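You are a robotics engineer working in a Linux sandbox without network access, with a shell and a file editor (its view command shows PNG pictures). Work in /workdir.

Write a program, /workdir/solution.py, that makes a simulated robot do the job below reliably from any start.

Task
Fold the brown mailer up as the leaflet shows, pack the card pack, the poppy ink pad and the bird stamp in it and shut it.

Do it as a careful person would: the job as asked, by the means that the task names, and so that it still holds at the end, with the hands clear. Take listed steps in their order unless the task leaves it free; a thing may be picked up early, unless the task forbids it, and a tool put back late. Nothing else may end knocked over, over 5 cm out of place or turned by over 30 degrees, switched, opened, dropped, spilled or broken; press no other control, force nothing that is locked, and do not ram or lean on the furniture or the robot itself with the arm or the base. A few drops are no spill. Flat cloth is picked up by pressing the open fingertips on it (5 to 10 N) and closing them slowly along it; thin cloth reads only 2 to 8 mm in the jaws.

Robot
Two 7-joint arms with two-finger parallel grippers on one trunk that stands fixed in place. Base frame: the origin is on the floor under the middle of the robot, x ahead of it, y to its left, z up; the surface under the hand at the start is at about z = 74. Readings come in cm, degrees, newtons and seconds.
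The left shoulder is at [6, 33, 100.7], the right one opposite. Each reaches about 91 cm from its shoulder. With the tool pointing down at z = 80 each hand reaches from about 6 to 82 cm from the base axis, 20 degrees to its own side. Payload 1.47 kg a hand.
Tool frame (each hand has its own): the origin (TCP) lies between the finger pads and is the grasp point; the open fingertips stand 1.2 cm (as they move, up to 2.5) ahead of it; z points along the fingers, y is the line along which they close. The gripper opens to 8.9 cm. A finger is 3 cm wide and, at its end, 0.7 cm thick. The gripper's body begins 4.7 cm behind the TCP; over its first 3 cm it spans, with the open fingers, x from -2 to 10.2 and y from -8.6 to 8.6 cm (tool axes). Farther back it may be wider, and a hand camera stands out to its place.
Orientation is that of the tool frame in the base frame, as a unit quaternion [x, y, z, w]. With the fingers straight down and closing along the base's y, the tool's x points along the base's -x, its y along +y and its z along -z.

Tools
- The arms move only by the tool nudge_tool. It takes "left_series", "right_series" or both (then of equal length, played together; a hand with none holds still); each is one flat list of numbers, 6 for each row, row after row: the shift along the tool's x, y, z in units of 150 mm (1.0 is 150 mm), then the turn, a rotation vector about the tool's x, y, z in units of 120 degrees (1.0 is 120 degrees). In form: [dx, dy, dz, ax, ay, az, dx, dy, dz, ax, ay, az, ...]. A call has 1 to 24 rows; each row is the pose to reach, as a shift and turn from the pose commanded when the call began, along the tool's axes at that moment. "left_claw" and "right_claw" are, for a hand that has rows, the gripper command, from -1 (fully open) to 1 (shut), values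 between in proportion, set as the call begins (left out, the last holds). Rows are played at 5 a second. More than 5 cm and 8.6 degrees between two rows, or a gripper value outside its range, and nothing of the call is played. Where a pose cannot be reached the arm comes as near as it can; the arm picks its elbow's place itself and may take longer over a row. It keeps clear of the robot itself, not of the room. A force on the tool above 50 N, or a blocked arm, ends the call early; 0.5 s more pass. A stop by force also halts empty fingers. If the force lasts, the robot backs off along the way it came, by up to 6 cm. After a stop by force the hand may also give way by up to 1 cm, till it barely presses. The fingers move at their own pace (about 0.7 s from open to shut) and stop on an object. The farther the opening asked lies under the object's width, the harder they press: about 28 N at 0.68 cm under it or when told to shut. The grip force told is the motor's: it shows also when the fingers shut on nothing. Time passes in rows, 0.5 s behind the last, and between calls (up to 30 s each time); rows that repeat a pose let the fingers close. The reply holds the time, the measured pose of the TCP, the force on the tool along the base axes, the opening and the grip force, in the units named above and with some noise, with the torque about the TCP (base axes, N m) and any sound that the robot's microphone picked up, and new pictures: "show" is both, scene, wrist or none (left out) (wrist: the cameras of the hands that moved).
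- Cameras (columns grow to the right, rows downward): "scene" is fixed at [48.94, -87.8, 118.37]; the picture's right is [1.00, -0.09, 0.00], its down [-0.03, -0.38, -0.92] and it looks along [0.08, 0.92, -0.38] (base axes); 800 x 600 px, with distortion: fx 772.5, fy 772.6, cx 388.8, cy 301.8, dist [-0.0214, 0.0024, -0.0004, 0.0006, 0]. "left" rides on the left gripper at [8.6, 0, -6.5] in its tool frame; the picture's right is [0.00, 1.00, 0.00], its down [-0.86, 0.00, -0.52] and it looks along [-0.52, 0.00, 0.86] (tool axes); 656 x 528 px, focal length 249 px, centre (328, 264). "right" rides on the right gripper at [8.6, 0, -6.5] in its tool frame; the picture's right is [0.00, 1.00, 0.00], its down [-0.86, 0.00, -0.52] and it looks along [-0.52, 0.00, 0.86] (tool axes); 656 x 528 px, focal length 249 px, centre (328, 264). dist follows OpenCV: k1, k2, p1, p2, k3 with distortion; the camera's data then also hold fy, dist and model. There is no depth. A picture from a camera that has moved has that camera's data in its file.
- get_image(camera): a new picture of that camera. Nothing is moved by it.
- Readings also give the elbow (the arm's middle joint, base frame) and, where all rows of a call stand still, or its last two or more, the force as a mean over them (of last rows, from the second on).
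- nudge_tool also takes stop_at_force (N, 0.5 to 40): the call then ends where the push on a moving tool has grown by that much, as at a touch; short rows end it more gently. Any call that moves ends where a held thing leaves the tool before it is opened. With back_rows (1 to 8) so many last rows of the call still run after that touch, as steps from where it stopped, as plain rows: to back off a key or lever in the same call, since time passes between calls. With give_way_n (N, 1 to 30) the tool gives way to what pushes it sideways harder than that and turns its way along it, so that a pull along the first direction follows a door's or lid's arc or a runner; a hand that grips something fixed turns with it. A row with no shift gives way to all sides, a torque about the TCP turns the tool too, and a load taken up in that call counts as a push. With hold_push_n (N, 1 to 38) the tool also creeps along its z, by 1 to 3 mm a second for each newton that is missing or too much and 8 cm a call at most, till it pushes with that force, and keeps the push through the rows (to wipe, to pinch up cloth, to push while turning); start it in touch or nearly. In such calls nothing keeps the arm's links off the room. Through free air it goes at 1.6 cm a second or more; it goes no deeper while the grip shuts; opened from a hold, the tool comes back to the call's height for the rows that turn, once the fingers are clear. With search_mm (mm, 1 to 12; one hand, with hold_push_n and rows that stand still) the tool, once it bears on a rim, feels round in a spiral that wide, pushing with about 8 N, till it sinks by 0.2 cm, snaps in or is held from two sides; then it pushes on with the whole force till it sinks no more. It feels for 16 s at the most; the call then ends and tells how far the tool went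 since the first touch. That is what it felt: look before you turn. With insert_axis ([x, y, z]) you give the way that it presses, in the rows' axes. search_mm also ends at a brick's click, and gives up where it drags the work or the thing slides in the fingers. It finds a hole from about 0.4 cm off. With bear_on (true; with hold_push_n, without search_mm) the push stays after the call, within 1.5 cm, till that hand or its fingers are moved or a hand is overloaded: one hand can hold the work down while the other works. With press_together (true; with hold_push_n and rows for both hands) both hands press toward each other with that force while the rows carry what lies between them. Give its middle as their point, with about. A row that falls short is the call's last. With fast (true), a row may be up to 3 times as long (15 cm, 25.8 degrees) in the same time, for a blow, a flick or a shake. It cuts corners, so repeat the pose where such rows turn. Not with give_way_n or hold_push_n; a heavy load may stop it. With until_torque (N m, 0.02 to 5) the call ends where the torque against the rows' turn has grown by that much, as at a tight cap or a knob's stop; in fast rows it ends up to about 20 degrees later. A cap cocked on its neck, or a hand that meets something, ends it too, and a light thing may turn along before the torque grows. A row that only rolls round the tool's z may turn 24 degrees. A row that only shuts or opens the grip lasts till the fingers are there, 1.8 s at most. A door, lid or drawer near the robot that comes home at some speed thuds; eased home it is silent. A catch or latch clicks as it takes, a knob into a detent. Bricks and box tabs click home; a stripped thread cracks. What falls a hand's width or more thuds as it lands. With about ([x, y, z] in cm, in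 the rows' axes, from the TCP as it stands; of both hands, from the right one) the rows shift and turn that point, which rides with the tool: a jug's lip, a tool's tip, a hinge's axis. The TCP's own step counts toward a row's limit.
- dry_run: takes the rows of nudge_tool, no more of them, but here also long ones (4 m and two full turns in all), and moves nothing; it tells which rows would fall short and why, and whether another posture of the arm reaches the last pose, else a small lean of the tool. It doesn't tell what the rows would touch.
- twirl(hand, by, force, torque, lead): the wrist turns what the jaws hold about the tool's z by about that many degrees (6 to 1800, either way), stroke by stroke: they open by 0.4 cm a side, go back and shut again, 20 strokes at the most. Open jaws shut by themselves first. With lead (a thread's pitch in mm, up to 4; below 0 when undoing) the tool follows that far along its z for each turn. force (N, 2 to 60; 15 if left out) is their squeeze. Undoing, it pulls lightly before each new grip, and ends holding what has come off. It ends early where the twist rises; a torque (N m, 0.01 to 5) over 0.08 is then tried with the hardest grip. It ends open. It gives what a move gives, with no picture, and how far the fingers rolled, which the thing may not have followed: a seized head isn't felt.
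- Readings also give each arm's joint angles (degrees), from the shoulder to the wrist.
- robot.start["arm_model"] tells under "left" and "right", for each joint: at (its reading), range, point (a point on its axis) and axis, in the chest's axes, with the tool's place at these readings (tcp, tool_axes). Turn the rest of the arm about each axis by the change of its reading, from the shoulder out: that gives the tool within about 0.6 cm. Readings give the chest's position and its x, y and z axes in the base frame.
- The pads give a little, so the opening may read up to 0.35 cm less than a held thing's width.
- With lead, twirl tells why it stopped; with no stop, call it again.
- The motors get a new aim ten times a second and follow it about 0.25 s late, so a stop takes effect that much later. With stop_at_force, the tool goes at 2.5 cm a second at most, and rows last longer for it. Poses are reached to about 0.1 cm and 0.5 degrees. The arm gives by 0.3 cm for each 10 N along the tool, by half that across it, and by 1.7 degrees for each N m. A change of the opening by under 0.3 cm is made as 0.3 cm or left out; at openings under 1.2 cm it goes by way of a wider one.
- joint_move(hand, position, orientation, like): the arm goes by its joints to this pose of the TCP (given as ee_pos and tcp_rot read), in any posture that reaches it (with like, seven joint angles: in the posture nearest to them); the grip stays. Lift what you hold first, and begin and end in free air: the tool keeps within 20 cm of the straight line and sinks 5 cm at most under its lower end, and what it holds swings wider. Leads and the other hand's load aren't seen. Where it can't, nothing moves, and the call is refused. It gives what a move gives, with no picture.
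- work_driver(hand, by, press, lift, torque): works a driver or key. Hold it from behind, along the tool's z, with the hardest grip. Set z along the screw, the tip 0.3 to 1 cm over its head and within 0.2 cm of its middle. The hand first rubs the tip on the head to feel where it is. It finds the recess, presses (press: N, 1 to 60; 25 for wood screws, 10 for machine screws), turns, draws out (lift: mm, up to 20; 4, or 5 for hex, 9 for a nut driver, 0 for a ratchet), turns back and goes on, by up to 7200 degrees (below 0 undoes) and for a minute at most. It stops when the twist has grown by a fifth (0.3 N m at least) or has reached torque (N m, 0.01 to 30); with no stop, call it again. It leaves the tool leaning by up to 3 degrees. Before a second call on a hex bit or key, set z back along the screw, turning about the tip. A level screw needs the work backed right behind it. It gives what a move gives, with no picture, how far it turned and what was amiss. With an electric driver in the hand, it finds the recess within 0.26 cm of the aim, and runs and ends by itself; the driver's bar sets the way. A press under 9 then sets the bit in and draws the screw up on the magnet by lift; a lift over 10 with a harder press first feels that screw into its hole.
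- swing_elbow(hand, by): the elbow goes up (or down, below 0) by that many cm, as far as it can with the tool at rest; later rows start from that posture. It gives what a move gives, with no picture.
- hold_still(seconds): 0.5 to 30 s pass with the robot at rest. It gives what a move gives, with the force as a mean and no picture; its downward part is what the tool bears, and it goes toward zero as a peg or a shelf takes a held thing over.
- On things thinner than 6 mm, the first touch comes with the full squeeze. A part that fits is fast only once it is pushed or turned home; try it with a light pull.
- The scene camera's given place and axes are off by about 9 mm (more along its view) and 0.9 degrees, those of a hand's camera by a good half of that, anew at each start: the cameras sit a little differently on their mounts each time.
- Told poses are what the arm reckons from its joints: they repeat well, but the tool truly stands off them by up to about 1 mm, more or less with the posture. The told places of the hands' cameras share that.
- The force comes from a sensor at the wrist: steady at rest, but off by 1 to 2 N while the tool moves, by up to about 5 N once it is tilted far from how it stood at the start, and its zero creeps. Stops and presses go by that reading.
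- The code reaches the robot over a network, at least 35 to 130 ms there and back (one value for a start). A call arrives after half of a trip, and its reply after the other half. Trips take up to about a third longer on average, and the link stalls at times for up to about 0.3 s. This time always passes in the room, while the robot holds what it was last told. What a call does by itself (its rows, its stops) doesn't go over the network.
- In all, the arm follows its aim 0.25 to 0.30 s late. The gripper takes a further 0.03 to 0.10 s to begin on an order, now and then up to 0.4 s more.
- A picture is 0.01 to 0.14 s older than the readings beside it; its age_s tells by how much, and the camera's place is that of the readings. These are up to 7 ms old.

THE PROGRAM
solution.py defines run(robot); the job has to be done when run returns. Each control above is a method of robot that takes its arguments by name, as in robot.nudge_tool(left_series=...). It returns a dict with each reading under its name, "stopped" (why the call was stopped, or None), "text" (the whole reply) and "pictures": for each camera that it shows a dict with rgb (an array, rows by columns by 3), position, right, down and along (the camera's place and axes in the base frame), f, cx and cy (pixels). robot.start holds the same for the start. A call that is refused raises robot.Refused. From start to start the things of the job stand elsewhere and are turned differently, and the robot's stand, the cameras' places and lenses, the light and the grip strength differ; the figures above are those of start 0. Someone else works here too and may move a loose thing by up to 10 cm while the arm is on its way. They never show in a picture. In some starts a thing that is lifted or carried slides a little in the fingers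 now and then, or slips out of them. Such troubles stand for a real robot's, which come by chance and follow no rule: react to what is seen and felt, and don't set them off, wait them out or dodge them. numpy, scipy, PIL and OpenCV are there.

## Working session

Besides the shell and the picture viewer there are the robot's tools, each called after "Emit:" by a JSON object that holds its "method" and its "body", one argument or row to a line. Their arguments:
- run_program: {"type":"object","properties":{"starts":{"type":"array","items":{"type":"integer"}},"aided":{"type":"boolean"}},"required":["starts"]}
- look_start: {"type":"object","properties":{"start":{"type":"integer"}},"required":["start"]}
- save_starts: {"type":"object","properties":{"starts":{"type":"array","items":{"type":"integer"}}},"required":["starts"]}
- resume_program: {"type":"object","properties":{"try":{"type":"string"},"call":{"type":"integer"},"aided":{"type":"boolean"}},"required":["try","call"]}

Start 0 reads:
t: 0.0
left_ee_pos: [45.67, 7.75, 97.39]
left_tcp_rot: [0.0, 1.0, 0.0, 0.001]
left_ft_force: [0.0, 0.0, 0.0]
left_wrist_torque: [0.0, 0.0, 0.0]
left_width: 8.88
left_grasp_force: 0.0
left_joint angles: [28.1, -0.1, 4.4, 115.9, -0.1, 64.2, -147.4]
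left_elbow: [10.41, 30.2, 130.0]
right_ee_pos: [41.9, -27.1, 108.26]
right_tcp_rot: [-0.001, 1.0, 0.0, 0.0]
right_ft_force: [0.0, 0.0, 0.0]
right_wrist_torque: [0.0, 0.0, 0.0]
right_width: 8.88
right_grasp_force: 0.1
right_joint angles: [82.7, -43.0, -49.4, 117.6, -31.3, 93.2, -139.7]
right_elbow: [7.7, -50.91, 124.39]
chest position: [-0.0, 0.0, 100.71]
chest axes: [[1.0, 0.0, 0.0], [0.0, 1.0, 0.0], [0.0, 0.0, 1.0]]
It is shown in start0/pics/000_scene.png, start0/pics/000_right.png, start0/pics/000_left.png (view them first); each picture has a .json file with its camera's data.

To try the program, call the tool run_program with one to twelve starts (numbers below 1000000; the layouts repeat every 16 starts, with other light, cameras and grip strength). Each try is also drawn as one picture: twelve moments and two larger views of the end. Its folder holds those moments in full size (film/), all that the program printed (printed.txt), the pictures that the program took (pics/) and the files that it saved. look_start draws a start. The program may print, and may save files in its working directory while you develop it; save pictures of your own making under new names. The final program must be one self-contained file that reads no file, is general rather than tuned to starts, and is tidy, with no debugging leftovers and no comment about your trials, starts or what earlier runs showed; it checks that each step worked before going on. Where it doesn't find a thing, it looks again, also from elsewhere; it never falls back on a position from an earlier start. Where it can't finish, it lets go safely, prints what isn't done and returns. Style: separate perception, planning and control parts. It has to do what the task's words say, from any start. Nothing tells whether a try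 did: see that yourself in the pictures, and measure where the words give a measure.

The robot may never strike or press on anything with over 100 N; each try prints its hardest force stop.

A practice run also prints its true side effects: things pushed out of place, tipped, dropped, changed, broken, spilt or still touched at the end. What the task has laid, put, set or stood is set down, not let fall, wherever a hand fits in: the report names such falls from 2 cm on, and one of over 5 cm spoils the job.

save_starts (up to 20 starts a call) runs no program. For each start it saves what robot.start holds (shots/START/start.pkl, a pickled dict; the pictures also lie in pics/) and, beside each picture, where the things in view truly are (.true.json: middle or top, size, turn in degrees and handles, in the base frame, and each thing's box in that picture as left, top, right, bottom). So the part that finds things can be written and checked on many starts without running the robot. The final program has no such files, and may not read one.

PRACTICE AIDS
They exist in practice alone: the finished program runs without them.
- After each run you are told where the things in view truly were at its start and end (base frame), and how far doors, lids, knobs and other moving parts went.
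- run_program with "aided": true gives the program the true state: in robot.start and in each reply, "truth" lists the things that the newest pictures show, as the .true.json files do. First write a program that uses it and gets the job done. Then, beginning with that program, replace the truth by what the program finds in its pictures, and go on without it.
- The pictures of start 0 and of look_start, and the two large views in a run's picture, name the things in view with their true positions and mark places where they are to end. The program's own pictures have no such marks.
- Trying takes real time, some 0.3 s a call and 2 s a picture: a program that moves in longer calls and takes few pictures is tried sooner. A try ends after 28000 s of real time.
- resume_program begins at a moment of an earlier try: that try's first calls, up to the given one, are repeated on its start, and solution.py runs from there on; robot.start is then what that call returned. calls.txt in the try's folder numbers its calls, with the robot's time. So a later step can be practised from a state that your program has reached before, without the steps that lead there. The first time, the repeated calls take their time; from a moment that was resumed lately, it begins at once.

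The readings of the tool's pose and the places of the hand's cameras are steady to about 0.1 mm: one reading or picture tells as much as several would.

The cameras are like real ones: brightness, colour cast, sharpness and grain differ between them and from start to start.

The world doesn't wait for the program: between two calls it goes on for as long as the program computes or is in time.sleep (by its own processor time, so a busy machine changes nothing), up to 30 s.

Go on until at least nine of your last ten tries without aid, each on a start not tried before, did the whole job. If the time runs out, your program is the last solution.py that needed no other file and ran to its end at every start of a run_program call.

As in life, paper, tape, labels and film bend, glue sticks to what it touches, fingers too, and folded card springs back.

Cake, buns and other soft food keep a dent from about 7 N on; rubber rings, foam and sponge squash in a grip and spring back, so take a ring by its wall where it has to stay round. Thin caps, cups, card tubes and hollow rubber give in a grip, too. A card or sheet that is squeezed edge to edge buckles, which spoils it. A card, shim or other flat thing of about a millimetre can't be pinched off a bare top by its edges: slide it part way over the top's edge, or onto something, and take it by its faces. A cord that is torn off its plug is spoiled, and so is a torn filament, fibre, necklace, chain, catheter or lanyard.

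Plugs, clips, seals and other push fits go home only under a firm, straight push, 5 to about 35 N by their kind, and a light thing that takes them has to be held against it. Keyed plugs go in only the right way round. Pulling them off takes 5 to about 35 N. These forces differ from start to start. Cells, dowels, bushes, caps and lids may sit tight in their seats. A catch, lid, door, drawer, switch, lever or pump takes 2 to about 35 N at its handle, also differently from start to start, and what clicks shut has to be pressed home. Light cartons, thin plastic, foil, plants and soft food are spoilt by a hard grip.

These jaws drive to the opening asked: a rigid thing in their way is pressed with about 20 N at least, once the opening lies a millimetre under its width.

```bash
cd /workdir; ls -laR . | head -50; for f in start0/pics/*.json; do echo $f; cat $f; echo; done; nproc; free -g; python3 -V
```

```text
.:
total 16
drwxr-xr-x  4 agent agent 4096 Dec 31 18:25 .
drwxr-xr-x 22 root  root  4096 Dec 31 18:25 ..
drwxr-xr-x  2 agent agent 4096 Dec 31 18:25 pics
drwxr-xr-x  3 agent agent 4096 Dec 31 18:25 start0

./pics:
total 8
drwxr-xr-x 2 agent agent 4096 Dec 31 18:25 .
drwxr-xr-x 4 agent agent 4096 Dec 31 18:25 ..

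./start0:
total 12
drwxr-xr-x 3 agent agent 4096 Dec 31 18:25 .
drwxr-xr-x 4 agent agent 4096 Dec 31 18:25 ..
drwxr-xr-x 2 agent agent 4096 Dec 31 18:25 pics

./start0/pics:
total 1672
drwxr-xr-x 2 agent agent   4096 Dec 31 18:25 .
drwxr-xr-x 3 agent agent   4096 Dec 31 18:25 ..
-rw-r--r-- 1 agent agent    190 Jan  1  1970 000_left.json
-rw-r--r-- 1 agent agent 564110 Jan  1  1970 000_left.png
-rw-r--r-- 1 agent agent    195 Jan  1  1970 000_right.json
-rw-r--r-- 1 agent agent 473203 Jan  1  1970 000_right.png
-rw-r--r-- 1 agent agent    272 Jan  1  1970 000_scene.json
-rw-r--r-- 1 agent agent 648368 Jan  1  1970 000_scene.png
start0/pics/000_left.json
{"position": [37.02, 7.71, 103.89], "right": [0.0008, 1.0, 0.0], "down": [0.8549, -0.0008, 0.5188], "along": [0.5188, -0.0003, -0.8549], "f": 248.6, "cx": 328.0, "cy": 264.0, "age_s": 0.035}
start0/pics/000_right.json
{"position": [33.18, -27.13, 114.81], "right": [0.0005, 1.0, -0.0011], "down": [0.8554, 0.0001, 0.5181], "along": [0.5181, -0.0011, -0.8553], "f": 248.6, "cx": 328.0, "cy": 264.0, "age_s": 0.025}
start0/pics/000_scene.json
{"position": [48.94, -87.8, 118.37], "right": [0.9961, -0.0887, 0.0], "down": [-0.034, -0.3817, -0.9237], "along": [0.0819, 0.92, -0.3832], "f": 772.5, "cx": 388.8, "cy": 301.8, "fy": 772.6, "dist": [-0.0214, 0.0024, -0.0004, 0.0006, 0], "model": "radial", "age_s": 0.116}
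2
               total        used        free      shared  buff/cache   available
Mem:               3           0           3           0           0           3
Swap:              0           0           0
Python 3.13.15
```

View /workdir/start0/pics/000_scene.png

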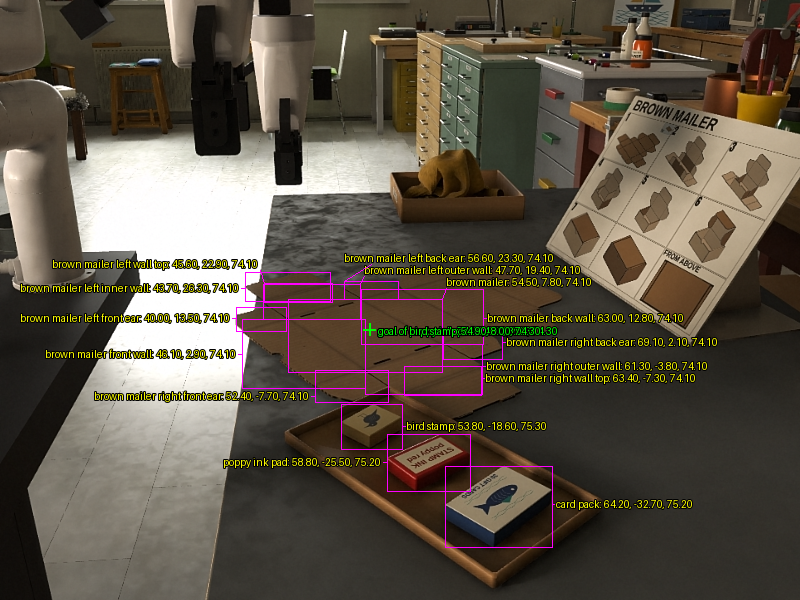

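View /workdir/start0/pics/000_right.png

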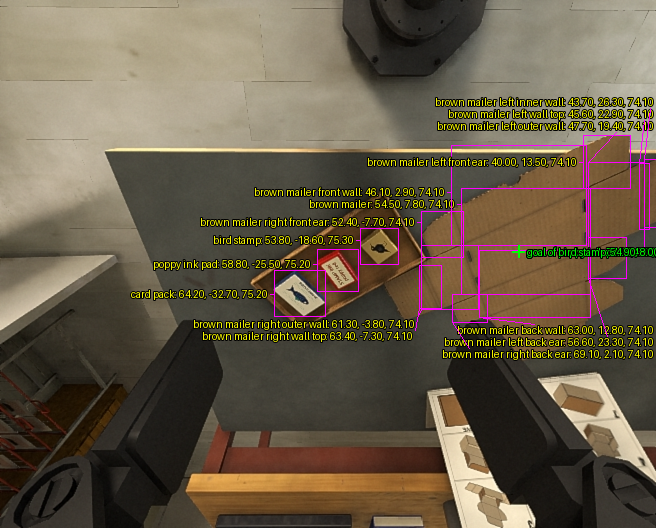

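View /workdir/start0/pics/000_left.png

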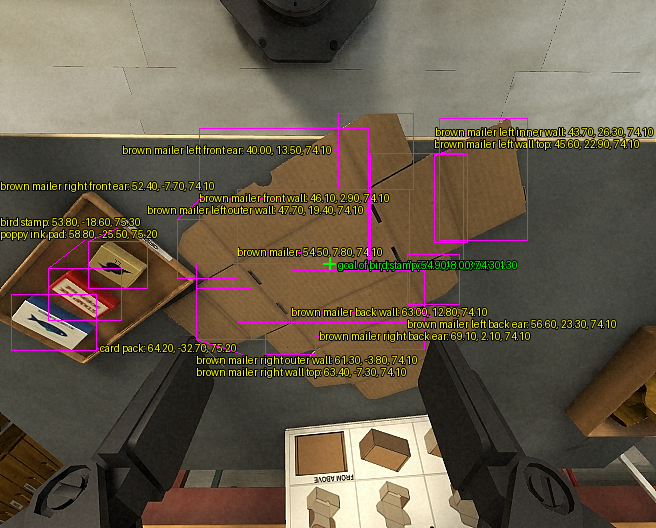

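Emit:
{"method": "save_starts", "body": {
  "starts": [0,1,2,3,4,5,6,7,8,9,10,11,12,13,14,15]
}}

```text
shots/0: start.pkl, pics/000_scene.true.json, pics/000_right.true.json, pics/000_left.true.json
shots/1: start.pkl, pics/000_scene.true.json, pics/000_right.true.json, pics/000_left.true.json
shots/2: start.pkl, pics/000_scene.true.json, pics/000_right.true.json, pics/000_left.true.json
shots/3: start.pkl, pics/000_scene.true.json, pics/000_right.true.json, pics/000_left.true.json
shots/4: start.pkl, pics/000_scene.true.json, pics/000_right.true.json, pics/000_left.true.json
shots/5: start.pkl, pics/000_scene.true.json, pics/000_right.true.json, pics/000_left.true.json
shots/6: start.pkl, pics/000_scene.true.json, pics/000_right.true.json, pics/000_left.true.json
shots/7: start.pkl, pics/000_scene.true.json, pics/000_right.true.json, pics/000_left.true.json
shots/8: start.pkl, pics/000_scene.true.json, pics/000_right.true.json, pics/000_left.true.json
shots/9: start.pkl, pics/000_scene.true.json, pics/000_right.true.json, pics/000_left.true.json
shots/10: start.pkl, pics/000_scene.true.json, pics/000_right.true.json, pics/000_left.true.json
shots/11: start.pkl, pics/000_scene.true.json, pics/000_right.true.json, pics/000_left.true.json
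shots/12: start.pkl, pics/000_scene.true.json, pics/000_right.true.json, pics/000_left.true.json
shots/13: start.pkl, pics/000_scene.true.json, pics/000_right.true.json, pics/000_left.true.json
shots/14: start.pkl, pics/000_scene.true.json, pics/000_right.true.json, pics/000_left.true.json
shots/15: start.pkl, pics/000_scene.true.json, pics/000_right.true.json, pics/000_left.true.json
```

```bash
cd /workdir; ls -R shots/0; for f in shots/0/pics/*.true.json; do echo $f; cat $f; echo; done; python3 -c "
import pickle
s=pickle.load(open('shots/0/start.pkl','rb'))
for k,v in s.items():
    if k=='pictures':
        for c,p in v.items(): print(c,{a:(b if a!='rgb' else b.shape) for a,b in p.items()})
    else: print(k,v)
"; pip list 2>/dev/null
```

```text
shots/0:
pics
start.pkl

shots/0/pics:
000_left.json
000_left.png
000_left.true.json
000_right.json
000_right.png
000_right.true.json
000_scene.json
000_scene.png
000_scene.true.json
shots/0/pics/000_left.true.json
{"time_s": 0.0, "things": [{"name": "brown mailer", "centre": [54.5, 7.8, 74.1], "size": [19.6, 12.3, 0.3], "yaw": -60.0, "tilt": 0, "foot_top_z": [74.0, 74.3], "box": [237, 189, 409, 322]}, {"name": "card pack", "centre": [64.2, -32.7, 75.2], "size": [8.5, 5.5, 1.6], "yaw": -140.0, "tilt": 0, "foot_top_z": [74.4, 76.0], "box": [11, 294, 96, 350]}, {"name": "brown mailer inside", "top": [54.9, 8.0, 74.3], "size": [15.2, 9.6], "yaw": -60.0}, {"name": "poppy ink pad", "centre": [58.8, -25.5, 75.2], "size": [7.0, 4.6, 1.6], "yaw": -147.0, "tilt": 0, "foot_top_z": [74.4, 76.0], "box": [48, 268, 121, 320]}, {"name": "bird stamp", "centre": [53.8, -18.6, 75.3], "size": [5.0, 4.2, 1.8], "yaw": -137.0, "tilt": 0, "foot_top_z": [74.4, 76.2], "box": [88, 241, 147, 288]}, {"name": "brown mailer front wall", "centre": [46.1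, 2.9, 74.1], "moves": "turns", "axis": [-0.51, 0.86, 0.0], "pivot": [49.2, 4.7, 74.1], "now": 0.0, "shut_open": [90.0, 0.0], "box": [199, 128, 368, 263]}, {"name": "brown mailer left front ear", "centre": [40.0, 13.5, 74.1], "handles": [[39.2, 15.6, 74.1]], "moves": "turns", "axis": [0.86, 0.51, 0.0], "pivot": [41.2, 11.0, 74.1], "now": -0.0, "shut_open": [90.0, 0.0], "box": [338, 113, 413, 189]}, {"name": "brown mailer left outer wall", "centre": [47.7, 19.4, 74.1], "moves": "turns", "axis": [0.86, 0.51, 0.0], "pivot": [49.5, 16.3, 74.1], "now": 0.0, "shut_open": [90.0, 0.0], "box": [370, 153, 463, 268]}, {"name": "brown mailer left wall top", "centre": [45.6, 22.9, 74.1], "moves": "turns", "axis": [0.86, 0.51, 0.0], "pivot": [45.8, 22.6, 74.1], "now": 0.0, "shut_open": [90.0, 0.0], "box": [434, 154, 467, 242]}, {"name": "brown mailer right front ear", "centre": [52.4, -7.7, 74.1], "handles": [[53.8, -9.3, 74.1]], "moves": "turns", "axis": [-0.86, -0.51, 0.0], "pivot": [50.8, -5.4, 74.1], "now": -0.0, "shut_open": [90.0, 0.0], "box": [177, 219, 237, 278]}, {"name": "brown mailer back wall", "centre": [63.0, 12.8, 74.1], "moves": "turns", "axis": [0.51, -0.86, 0.0], "pivot": [59.8, 10.9, 74.1], "now": -0.0, "shut_open": [90.0, 0.0], "box": [291, 270, 424, 349]}, {"name": "brown mailer left inner wall", "centre": [43.7, 26.3, 74.1], "handles": [[42.2, 28.7, 74.1]], "moves": "turns", "axis": [0.86, 0.51, 0.0], "pivot": [45.5, 23.2, 74.1], "now": 0.0, "shut_open": [90.0, 0.0], "box": [439, 118, 527, 240]}, {"name": "brown mailer left back ear", "centre": [56.6, 23.3, 74.1], "handles": [[55.2, 25.0, 74.1]], "moves": "turns", "axis": [0.86, 0.51, 0.0], "pivot": [58.2, 21.0, 74.1], "now": 0.0, "shut_open": [90.0, 0.0], "box": [407, 254, 459, 304]}, {"name": "brown mailer right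 outer wall", "centre": [61.3, -3.8, 74.1], "moves": "turns", "axis": [-0.86, -0.51, 0.0], "pivot": [59.5, -0.7, 74.1], "now": 0.0, "shut_open": [90.0, 0.0], "box": [196, 263, 289, 339]}, {"name": "brown mailer right wall top", "centre": [63.4, -7.3, 74.1], "moves": "turns", "axis": [-0.86, -0.51, 0.0], "pivot": [63.2, -7.0, 74.1], "now": 0.0, "shut_open": [90.0, 0.0], "box": [196, 288, 251, 339]}, {"name": "brown mailer right back ear", "centre": [69.1, 2.1, 74.1], "handles": [[69.8, 0.1, 74.1]], "moves": "turns", "axis": [-0.86, -0.51, 0.0], "pivot": [67.8, 4.6, 74.1], "now": 0.0, "shut_open": [90.0, 0.0], "box": [265, 322, 315, 354]}]}
shots/0/pics/000_right.true.json
{"time_s": 0.0, "things": [{"name": "brown mailer", "centre": [54.5, 7.8, 74.1], "size": [19.6, 12.3, 0.3], "yaw": -60.0, "tilt": 0, "foot_top_z": [74.0, 74.3], "box": [461, 188, 590, 294]}, {"name": "card pack", "centre": [64.2, -32.7, 75.2], "size": [8.5, 5.5, 1.6], "yaw": -140.0, "tilt": 0, "foot_top_z": [74.4, 76.0], "box": [274, 270, 325, 316]}, {"name": "brown mailer inside", "top": [54.9, 8.0, 74.3], "size": [15.2, 9.6], "yaw": -60.0}, {"name": "poppy ink pad", "centre": [58.8, -25.5, 75.2], "size": [7.0, 4.6, 1.6], "yaw": -147.0, "tilt": 0, "foot_top_z": [74.4, 76.0], "box": [317, 249, 358, 291]}, {"name": "bird stamp", "centre": [53.8, -18.6, 75.3], "size": [5.0, 4.2, 1.8], "yaw": -137.0, "tilt": 0, "foot_top_z": [74.4, 76.2], "box": [360, 228, 398, 264]}, {"name": "brown mailer front wall", "centre": [46.1, 2.9, 74.1], "moves": "turns", "axis": [-0.51, 0.86, 0.0], "pivot": [49.2, 4.7, 74.1], "now": 0.0, "shut_open": [90.0, 0.0], "box": [451, 145, 586, 245]}, {"name": "brown mailer left front ear", "centre": [40.0, 13.5, 74.1], "handles": [[39.2, 15.6, 74.1]], "moves": "turns", "axis": [0.86, 0.51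, 0.0], "pivot": [41.2, 11.0, 74.1], "now": -0.0, "shut_open": [90.0, 0.0], "box": [583, 135, 630, 188]}, {"name": "brown mailer left outer wall", "centre": [47.7, 19.4, 74.1], "moves": "turns", "axis": [0.86, 0.51, 0.0], "pivot": [49.5, 16.3, 74.1], "now": 0.0, "shut_open": [90.0, 0.0], "box": [588, 162, 644, 249]}, {"name": "brown mailer left wall top", "centre": [45.6, 22.9, 74.1], "moves": "turns", "axis": [0.86, 0.51, 0.0], "pivot": [45.8, 22.6, 74.1], "now": 0.0, "shut_open": [90.0, 0.0], "box": [639, 163, 649, 229]}, {"name": "brown mailer right front ear", "centre": [52.4, -7.7, 74.1], "handles": [[53.8, -9.3, 74.1]], "moves": "turns", "axis": [-0.86, -0.51, 0.0], "pivot": [50.8, -5.4, 74.1], "now": -0.0, "shut_open": [90.0, 0.0], "box": [421, 211, 463, 257]}, {"name": "brown mailer back wall", "centre": [63.0, 12.8, 74.1], "moves": "turns", "axis": [0.51, -0.86, 0.0], "pivot": [59.8, 10.9, 74.1], "now": -0.0, "shut_open": [90.0, 0.0], "box": [479, 250, 590, 317]}, {"name": "brown mailer left inner wall", "centre": [43.7, 26.3, 74.1], "handles": [[42.2, 28.7, 74.1]], "moves": "turns", "axis": [0.86, 0.51, 0.0], "pivot": [45.5, 23.2, 74.1], "now": 0.0, "shut_open": [90.0, 0.0], "box": [644, 159, 656, 227]}, {"name": "brown mailer left back ear", "centre": [56.6, 23.3, 74.1], "handles": [[55.2, 25.0, 74.1]], "moves": "turns", "axis": [0.86, 0.51, 0.0], "pivot": [58.2, 21.0, 74.1], "now": 0.0, "shut_open": [90.0, 0.0], "box": [588, 237, 626, 278]}, {"name": "brown mailer right outer wall", "centre": [61.3, -3.8, 74.1], "moves": "turns", "axis": [-0.86, -0.51, 0.0], "pivot": [59.5, -0.7, 74.1], "now": 0.0, "shut_open": [90.0, 0.0], "box": [421, 245, 478, 309]}, {"name": "brown mailer right wall top", "centre": [63.4, -7.3, 74.1], "moves": "turns", "axis": [-0.86, -0.51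, 0.0], "pivot": [63.2, -7.0, 74.1], "now": 0.0, "shut_open": [90.0, 0.0], "box": [419, 265, 441, 308]}, {"name": "brown mailer right back ear", "centre": [69.1, 2.1, 74.1], "handles": [[69.8, 0.1, 74.1]], "moves": "turns", "axis": [-0.86, -0.51, 0.0], "pivot": [67.8, 4.6, 74.1], "now": 0.0, "shut_open": [90.0, 0.0], "box": [452, 294, 487, 322]}]}
shots/0/pics/000_scene.true.json
{"time_s": 0.0, "things": [{"name": "brown mailer", "centre": [54.5, 7.8, 74.1], "size": [19.6, 12.3, 0.3], "yaw": -60.0, "tilt": 0, "foot_top_z": [74.0, 74.3], "box": [288, 299, 442, 372]}, {"name": "card pack", "centre": [64.2, -32.7, 75.2], "size": [8.5, 5.5, 1.6], "yaw": -140.0, "tilt": 0, "foot_top_z": [74.4, 76.0], "box": [445, 466, 552, 547]}, {"name": "brown mailer inside", "top": [54.9, 8.0, 74.3], "size": [15.2, 9.6], "yaw": -60.0}, {"name": "poppy ink pad", "centre": [58.8, -25.5, 75.2], "size": [7.0, 4.6, 1.6], "yaw": -147.0, "tilt": 0, "foot_top_z": [74.4, 76.0], "box": [387, 434, 470, 491]}, {"name": "bird stamp", "centre": [53.8, -18.6, 75.3], "size": [5.0, 4.2, 1.8], "yaw": -137.0, "tilt": 0, "foot_top_z": [74.4, 76.2], "box": [341, 404, 402, 449]}, {"name": "brown mailer front wall", "centre": [46.1, 2.9, 74.1], "moves": "turns", "axis": [-0.51, 0.86, 0.0], "pivot": [49.2, 4.7, 74.1], "now": 0.0, "shut_open": [90.0, 0.0], "box": [242, 319, 365, 388]}, {"name": "brown mailer left front ear", "centre": [40.0, 13.5, 74.1], "handles": [[39.2, 15.6, 74.1]], "moves": "turns", "axis": [0.86, 0.51, 0.0], "pivot": [41.2, 11.0, 74.1], "now": -0.0, "shut_open": [90.0, 0.0], "box": [236, 307, 286, 331]}, {"name": "brown mailer left outer wall", "centre": [47.7, 19.4, 74.1], "moves": "turns", "axis": [0.86, 0.51, 0.0], "pivot": [49.5, 16.3, 74.1], "now": 0.0, "shut_open": [90.0, 0.0], "box":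 [263, 284, 360, 319]}, {"name": "brown mailer left wall top", "centre": [45.6, 22.9, 74.1], "moves": "turns", "axis": [0.86, 0.51, 0.0], "pivot": [45.8, 22.6, 74.1], "now": 0.0, "shut_open": [90.0, 0.0], "box": [264, 283, 332, 302]}, {"name": "brown mailer right front ear", "centre": [52.4, -7.7, 74.1], "handles": [[53.8, -9.3, 74.1]], "moves": "turns", "axis": [-0.86, -0.51, 0.0], "pivot": [50.8, -5.4, 74.1], "now": -0.0, "shut_open": [90.0, 0.0], "box": [315, 370, 388, 402]}, {"name": "brown mailer back wall", "centre": [63.0, 12.8, 74.1], "moves": "turns", "axis": [0.51, -0.86, 0.0], "pivot": [59.8, 10.9, 74.1], "now": -0.0, "shut_open": [90.0, 0.0], "box": [361, 289, 483, 344]}, {"name": "brown mailer left inner wall", "centre": [43.7, 26.3, 74.1], "handles": [[42.2, 28.7, 74.1]], "moves": "turns", "axis": [0.86, 0.51, 0.0], "pivot": [45.5, 23.2, 74.1], "now": 0.0, "shut_open": [90.0, 0.0], "box": [245, 272, 330, 301]}, {"name": "brown mailer left back ear", "centre": [56.6, 23.3, 74.1], "handles": [[55.2, 25.0, 74.1]], "moves": "turns", "axis": [0.86, 0.51, 0.0], "pivot": [58.2, 21.0, 74.1], "now": 0.0, "shut_open": [90.0, 0.0], "box": [344, 281, 398, 299]}, {"name": "brown mailer right outer wall", "centre": [61.3, -3.8, 74.1], "moves": "turns", "axis": [-0.86, -0.51, 0.0], "pivot": [59.5, -0.7, 74.1], "now": 0.0, "shut_open": [90.0, 0.0], "box": [365, 344, 482, 394]}, {"name": "brown mailer right wall top", "centre": [63.4, -7.3, 74.1], "moves": "turns", "axis": [-0.86, -0.51, 0.0], "pivot": [63.2, -7.0, 74.1], "now": 0.0, "shut_open": [90.0, 0.0], "box": [404, 366, 481, 395]}, {"name": "brown mailer right back ear", "centre": [69.1, 2.1, 74.1], "handles": [[69.8, 0.1, 74.1]], "moves": "turns", "axis": [-0.86, -0.51, 0.0], "pivot": [67.8, 4.6, 74.1], "now": 0.0,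 "shut_open": [90.0, 0.0], "box": [443, 331, 502, 359]}]}
stopped None
text t: 0.0
left_ee_pos: [45.67, 7.75, 97.39]
left_tcp_rot: [0.0, 1.0, 0.0, 0.001]
left_ft_force: [0.0, 0.0, 0.0]
left_wrist_torque: [0.0, 0.0, 0.0]
left_width: 8.88
left_grasp_force: 0.0
left_joint angles: [28.1, -0.1, 4.4, 115.9, -0.1, 64.2, -147.4]
left_elbow: [10.41, 30.2, 130.0]
right_ee_pos: [41.9, -27.1, 108.26]
right_tcp_rot: [-0.001, 1.0, 0.0, 0.0]
right_ft_force: [0.0, 0.0, 0.0]
right_wrist_torque: [0.0, 0.0, 0.0]
right_width: 8.88
right_grasp_force: 0.1
right_joint angles: [82.7, -43.0, -49.4, 117.6, -31.3, 93.2, -139.7]
right_elbow: [7.7, -50.91, 124.39]
chest position: [-0.0, 0.0, 100.71]
chest axes: [[1.0, 0.0, 0.0], [0.0, 1.0, 0.0], [0.0, 0.0, 1.0]]
t 0.0
left_ee_pos [45.67, 7.75, 97.39]
left_tcp_rot [0.0, 1.0, 0.0, 0.001]
left_ft_force [0.0, 0.0, 0.0]
left_wrist_torque [0.0, 0.0, 0.0]
left_width 8.88
left_grasp_force 0.0
left_joint angles [28.1, -0.1, 4.4, 115.9, -0.1, 64.2, -147.4]
left_elbow [10.41, 30.2, 130.0]
right_ee_pos [41.9, -27.1, 108.26]
right_tcp_rot [-0.001, 1.0, 0.0, 0.0]
right_ft_force [0.0, 0.0, 0.0]
right_wrist_torque [0.0, 0.0, 0.0]
right_width 8.88
right_grasp_force 0.1
right_joint angles [82.7, -43.0, -49.4, 117.6, -31.3, 93.2, -139.7]
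right_elbow [7.7, -50.91, 124.39]
chest position [-0.0, 0.0, 100.71]
chest axes [[1.0, 0.0, 0.0], [0.0, 1.0, 0.0], [0.0, 0.0, 1.0]]
scene {'position': array([ 48.94, -87.8 , 118.37]), 'right': array([ 0.9961, -0.0887,  0.    ]), 'down': array([-0.034 , -0.3817, -0.9237]), 'along': array([ 0.0819,  0.92  , -0.3832]), 'f': 772.5, 'cx': 388.8, 'cy': 301.8, 'fy': 772.6, 'dist': array([-0.0214,  0.0024, -0.0004,  0.0006,  0.    ]), 'model': 'radial', 'age_s': 0.116, 'rgb': (600, 800, 3)}
right {'position': array([ 33.18, -27.13, 114.81]), 'right': array([ 5.0e-04,  1.0e+00, -1.1e-03]), 'down': array([8.554e-01, 1.000e-04, 5.181e-01]), 'along': array([ 0.5181, -0.0011, -0.8553]), 'f': 248.6, 'cx': 328.0, 'cy': 264.0, 'age_s': 0.025, 'rgb': (528, 656, 3)}
left {'position': array([ 37.02,   7.71, 103.89]), 'right': array([8.e-04, 1.e+00, 0.e+00]), 'down': array([ 8.549e-01, -8.000e-04,  5.188e-01]), 'along': array([ 5.188e-01, -3.000e-04, -8.549e-01]), 'f': 248.6, 'cx': 328.0, 'cy': 264.0, 'age_s': 0.035, 'rgb': (528, 656, 3)}
arm_model {'left': {'at': [28.06, -0.06, 4.45, 115.86, -0.06, 64.16, -147.44], 'range': [[-175.0, 175.0], [-116.0, 118.0], [-175.0, 175.0], [-3.0, 181.0], [-175.0, 175.0], [-95.0, 178.0], [-175.0, 175.0]], 'point': [[6.0, 33.0, 0.0], [6.0, 33.0, 0.0], [5.97, 33.02, 29.3], [10.4, 30.19, 29.31], [39.25, 11.81, 21.38], [39.25, 11.81, 21.38], [45.67, 7.73, 11.68]], 'axis': [[0.0, 0.0, -1.0], [0.4703, 0.8825, 0.0], [0.001, -0.0005, -1.0], [0.5374, 0.8434, 0.0001], [-0.7593, 0.4838, 0.4352], [0.5377, 0.8431, 0.001], [-0.0011, -0.0005, 1.0]], 'slides': [False, False, False, False, False, False, False], 'tcp': [45.68, 7.74, -3.3], 'tool_axes': [[-1.0, -0.0006, -0.0011], [-0.0006, 1.0, 0.0005], [0.0011, 0.0005, -1.0]]}, 'right': {'at': [82.73, -43.03, -49.38, 117.59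, -31.29, 93.19, -139.69], 'range': [[-175.0, 175.0], [-116.0, 118.0], [-175.0, 175.0], [-3.0, 181.0], [-175.0, 175.0], [-95.0, 178.0], [-175.0, 175.0]], 'point': [[6.0, -33.0, 0.0], [6.0, -33.0, 0.0], [3.47, -52.83, 21.42], [7.74, -50.86, 23.75], [36.12, -32.01, 32.26], [36.12, -32.01, 32.26], [41.91, -27.09, 22.55]], 'axis': [[0.0, 0.0, 1.0], [-0.992, 0.1266, 0.0], [-0.0864, -0.6769, 0.731], [-0.5756, 0.6328, 0.518], [0.7607, 0.6468, 0.0552], [-0.6477, 0.7619, -0.0007], [0.0001, -0.0009, -1.0]], 'slides': [False, False, False, False, False, False, False], 'tcp': [41.91, -27.11, 7.57], 'tool_axes': [[-1.0, -0.001, -0.0001], [-0.001, 1.0, -0.0009], [0.0001, -0.0009, -1.0]]}}
```

```bash
cd /workdir; mkdir -p v; python3 -c "
import pickle, numpy as np
from PIL import Image
s=pickle.load(open('shots/0/start.pkl','rb'))
im=Image.fromarray(s['pictures']['scene']['rgb'])
im.crop((530,70,800,360)).resize((1080,1160),Image.LANCZOS).save('v/leaflet0.png')
im.crop((220,230,620,600)).resize((1200,1110),Image.LANCZOS).save('v/blank0.png')
im=Image.fromarray(s['pictures']['left']['rgb'])
im.crop((140,80,560,430)).resize((1260,1050),Image.LANCZOS).save('v/blank0l.png')
"
python3 - <<'E'
import json
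for i in range(16):
    th={}
    for c in ['scene','left','right']:
        for t in json.load(open(f'/workdir/shots/{i}/pics/000_{c}.true.json'))['things']:
            th[t['name']]=t
    print(i)
    for n,t in th.items():
        if 'moves' not in t: print('   ',n,t.get('centre',t.get('top')),t['size'],t['yaw'])
    print('    ', [n.replace('brown mailer ','') for n,t in th.items() if 'moves' in t and i in (1,2,3)])
E
```

```text
0
    brown mailer [54.5, 7.8, 74.1] [19.6, 12.3, 0.3] -60.0
    card pack [64.2, -32.7, 75.2] [8.5, 5.5, 1.6] -140.0
    brown mailer inside [54.9, 8.0, 74.3] [15.2, 9.6] -60.0
    poppy ink pad [58.8, -25.5, 75.2] [7.0, 4.6, 1.6] -147.0
    bird stamp [53.8, -18.6, 75.3] [5.0, 4.2, 1.8] -137.0
     []
1
    brown mailer [57.9, 19.8, 74.1] [19.6, 12.3, 0.3] -87.0
    card pack [71.3, -19.5, 75.2] [8.5, 5.5, 1.6] -63.0
    brown mailer inside [58.3, 19.8, 74.3] [15.2, 9.6] -87.0
    poppy ink pad [63.0, -23.2, 75.2] [7.0, 4.6, 1.6] -70.0
    bird stamp [55.3, -26.7, 75.3] [5.0, 4.2, 1.8] -60.0
    order tray [63.5, -23.0, 74.6] [15.0, 29.0, 1.3] -66.0
     ['front wall', 'right front ear', 'left front ear', 'right outer wall', 'right wall top', 'left outer wall', 'right inner wall', 'left wall top', 'back wall', 'right back ear']
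2
    brown mailer [53.1, 26.3, 74.1] [19.6, 12.3, 0.3] -106.0
    card pack [68.7, -25.2, 75.2] [8.5, 5.5, 1.6] 164.0
    brown mailer inside [53.4, 26.2, 74.3] [15.2, 9.6] -106.0
    poppy ink pad [71.7, -16.7, 75.2] [7.0, 4.6, 1.6] 157.0
    bird stamp [74.4, -8.6, 75.3] [5.0, 4.2, 1.8] 167.0
     ['front wall', 'right front ear', 'right outer wall', 'right wall top', 'back wall', 'left front ear', 'right back ear', 'left outer wall', 'right inner wall', 'left wall top', 'left back ear']
3
    brown mailer [54.8, 18.1, 74.1] [19.6, 12.3, 0.3] -100.0
    card pack [56.7, -18.4, 75.2] [8.5, 5.5, 1.6] 86.0
    brown mailer inside [55.2, 18.1, 74.3] [15.2, 9.6] -100.0
    poppy ink pad [65.6, -19.5, 75.2] [7.0, 4.6, 1.6] 79.0
    bird stamp [74.1, -20.5, 75.3] [5.0, 4.2, 1.8] 89.0
    order tray [65.1, -19.5, 74.6] [15.0, 29.0, 1.3] 83.0
     ['front wall', 'right front ear', 'right outer wall', 'right inner wall', 'right wall top', 'left front ear', 'back wall', 'left outer wall', 'right back ear', 'left wall top']
4
    brown mailer [55.2, 17.9, 74.1] [19.6, 12.3, 0.3] -58.0
    card pack [48.7, -19.3, 75.2] [8.5, 5.5, 1.6] 80.0
    brown mailer inside [55.5, 18.1, 74.3] [15.2, 9.6] -58.0
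    poppy ink pad [57.5, -21.4, 75.2] [7.0, 4.6, 1.6] 73.0
    bird stamp [65.8, -23.4, 75.3] [5.0, 4.2, 1.8] 82.0
    order tray [57.0, -21.3, 74.6] [15.0, 29.0, 1.3] 76.0
     []
5
    brown mailer [53.1, 24.2, 74.1] [19.6, 12.3, 0.3] -118.0
    card pack [55.2, -7.7, 75.2] [8.5, 5.5, 1.6] 17.0
    brown mailer inside [53.5, 24.0, 74.3] [15.2, 9.6] -118.0
    poppy ink pad [57.4, -16.4, 75.2] [7.0, 4.6, 1.6] 10.0
    bird stamp [59.5, -24.7, 75.3] [5.0, 4.2, 1.8] 20.0
    order tray [57.3, -15.9, 74.6] [15.0, 29.0, 1.3] 14.0
     []
6
    brown mailer [57.8, 17.0, 74.1] [19.6, 12.3, 0.3] -55.0
    card pack [59.9, -20.9, 75.2] [8.5, 5.5, 1.6] 56.0
    brown mailer inside [58.1, 17.3, 74.3] [15.2, 9.6] -55.0
    poppy ink pad [67.1, -26.3, 75.2] [7.0, 4.6, 1.6] 49.0
    bird stamp [74.0, -31.4, 75.3] [5.0, 4.2, 1.8] 59.0
    order tray [66.7, -26.0, 74.6] [15.0, 29.0, 1.3] 53.0
     []
7
    brown mailer [56.9, 24.1, 74.1] [19.6, 12.3, 0.3] -62.0
    card pack [55.0, -13.2, 75.2] [8.5, 5.5, 1.6] 25.0
    brown mailer inside [57.3, 24.3, 74.3] [15.2, 9.6] -62.0
    poppy ink pad [58.3, -21.5, 75.2] [7.0, 4.6, 1.6] 18.0
    bird stamp [61.5, -29.4, 75.3] [5.0, 4.2, 1.8] 28.0
    order tray [58.2, -21.1, 74.6] [15.0, 29.0, 1.3] 22.0
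     []
8
    brown mailer [52.7, 9.4, 74.1] [19.6, 12.3, 0.3] -123.0
    card pack [70.9, -33.6, 75.2] [8.5, 5.5, 1.6] -114.0
    brown mailer inside [53.1, 9.2, 74.3] [15.2, 9.6] -123.0
    poppy ink pad [62.9, -29.6, 75.2] [7.0, 4.6, 1.6] -121.0
    bird stamp [55.3, -25.8, 75.3] [5.0, 4.2, 1.8] -111.0
    order tray [63.3, -29.8, 74.6] [15.0, 29.0, 1.3] -117.0
     []
9
    brown mailer [52.7, 21.3, 74.1] [19.6, 12.3, 0.3] -100.0
    card pack [66.3, -16.9, 75.2] [8.5, 5.5, 1.6] 72.0
    brown mailer inside [53.1, 21.2, 74.3] [15.2, 9.6] -100.0
    poppy ink pad [74.8, -20.1, 75.2] [7.0, 4.6, 1.6] 65.0
    bird stamp [82.7, -23.1, 75.3] [5.0, 4.2, 1.8] 75.0
     []
10
    brown mailer [52.3, 16.2, 74.1] [19.6, 12.3, 0.3] -114.0
    card pack [60.0, -41.3, 75.2] [8.5, 5.5, 1.6] -165.0
    brown mailer inside [52.7, 16.0, 74.3] [15.2, 9.6] -114.0
    poppy ink pad [58.1, -32.5, 75.2] [7.0, 4.6, 1.6] -172.0
    bird stamp [56.3, -24.2, 75.3] [5.0, 4.2, 1.8] -162.0
     []
11
    brown mailer [52.5, 19.5, 74.1] [19.6, 12.3, 0.3] -69.0
    card pack [64.9, -29.8, 75.2] [8.5, 5.5, 1.6] -168.0
    brown mailer inside [52.8, 19.6, 74.3] [15.2, 9.6] -69.0
    poppy ink pad [63.5, -20.9, 75.2] [7.0, 4.6, 1.6] -175.0
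    bird stamp [62.2, -12.5, 75.3] [5.0, 4.2, 1.8] -165.0
    order tray [63.6, -21.4, 74.6] [15.0, 29.0, 1.3] -171.0
     []
12
    brown mailer [57.7, 14.1, 74.1] [19.6, 12.3, 0.3] -37.0
    card pack [76.6, -16.1, 75.2] [8.5, 5.5, 1.6] -26.0
    brown mailer inside [57.9, 14.4, 74.3] [15.2, 9.6] -37.0
    poppy ink pad [72.2, -23.9, 75.2] [7.0, 4.6, 1.6] -33.0
    bird stamp [68.0, -31.3, 75.3] [5.0, 4.2, 1.8] -23.0
    order tray [72.4, -23.5, 74.6] [15.0, 29.0, 1.3] -29.0
     []
13
    brown mailer [56.3, 26.2, 74.1] [19.6, 12.3, 0.3] -107.0
    card pack [78.4, -11.2, 75.2] [8.5, 5.5, 1.6] -94.0
    brown mailer inside [56.7, 26.1, 74.3] [15.2, 9.6] -107.0
    poppy ink pad [69.5, -10.1, 75.2] [7.0, 4.6, 1.6] -101.0
    bird stamp [61.0, -9.1, 75.3] [5.0, 4.2, 1.8] -91.0
     []
14
    brown mailer [54.1, 18.4, 74.1] [19.6, 12.3, 0.3] -78.0
    card pack [54.0, -19.1, 75.2] [8.5, 5.5, 1.6] 88.0
    brown mailer inside [54.5, 18.5, 74.3] [15.2, 9.6] -78.0
    poppy ink pad [62.9, -19.8, 75.2] [7.0, 4.6, 1.6] 81.0
    bird stamp [71.4, -20.5, 75.3] [5.0, 4.2, 1.8] 91.0
    order tray [62.4, -19.8, 74.6] [15.0, 29.0, 1.3] 85.0
     []
15
    brown mailer [53.7, 23.5, 74.1] [19.6, 12.3, 0.3] -89.0
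    card pack [70.5, -16.4, 75.2] [8.5, 5.5, 1.6] -80.0
    brown mailer inside [54.1, 23.5, 74.3] [15.2, 9.6] -89.0
    poppy ink pad [61.6, -17.6, 75.2] [7.0, 4.6, 1.6] -87.0
    bird stamp [53.2, -18.7, 75.3] [5.0, 4.2, 1.8] -77.0
    order tray [62.1, -17.5, 74.6] [15.0, 29.0, 1.3] -83.0
     []
```

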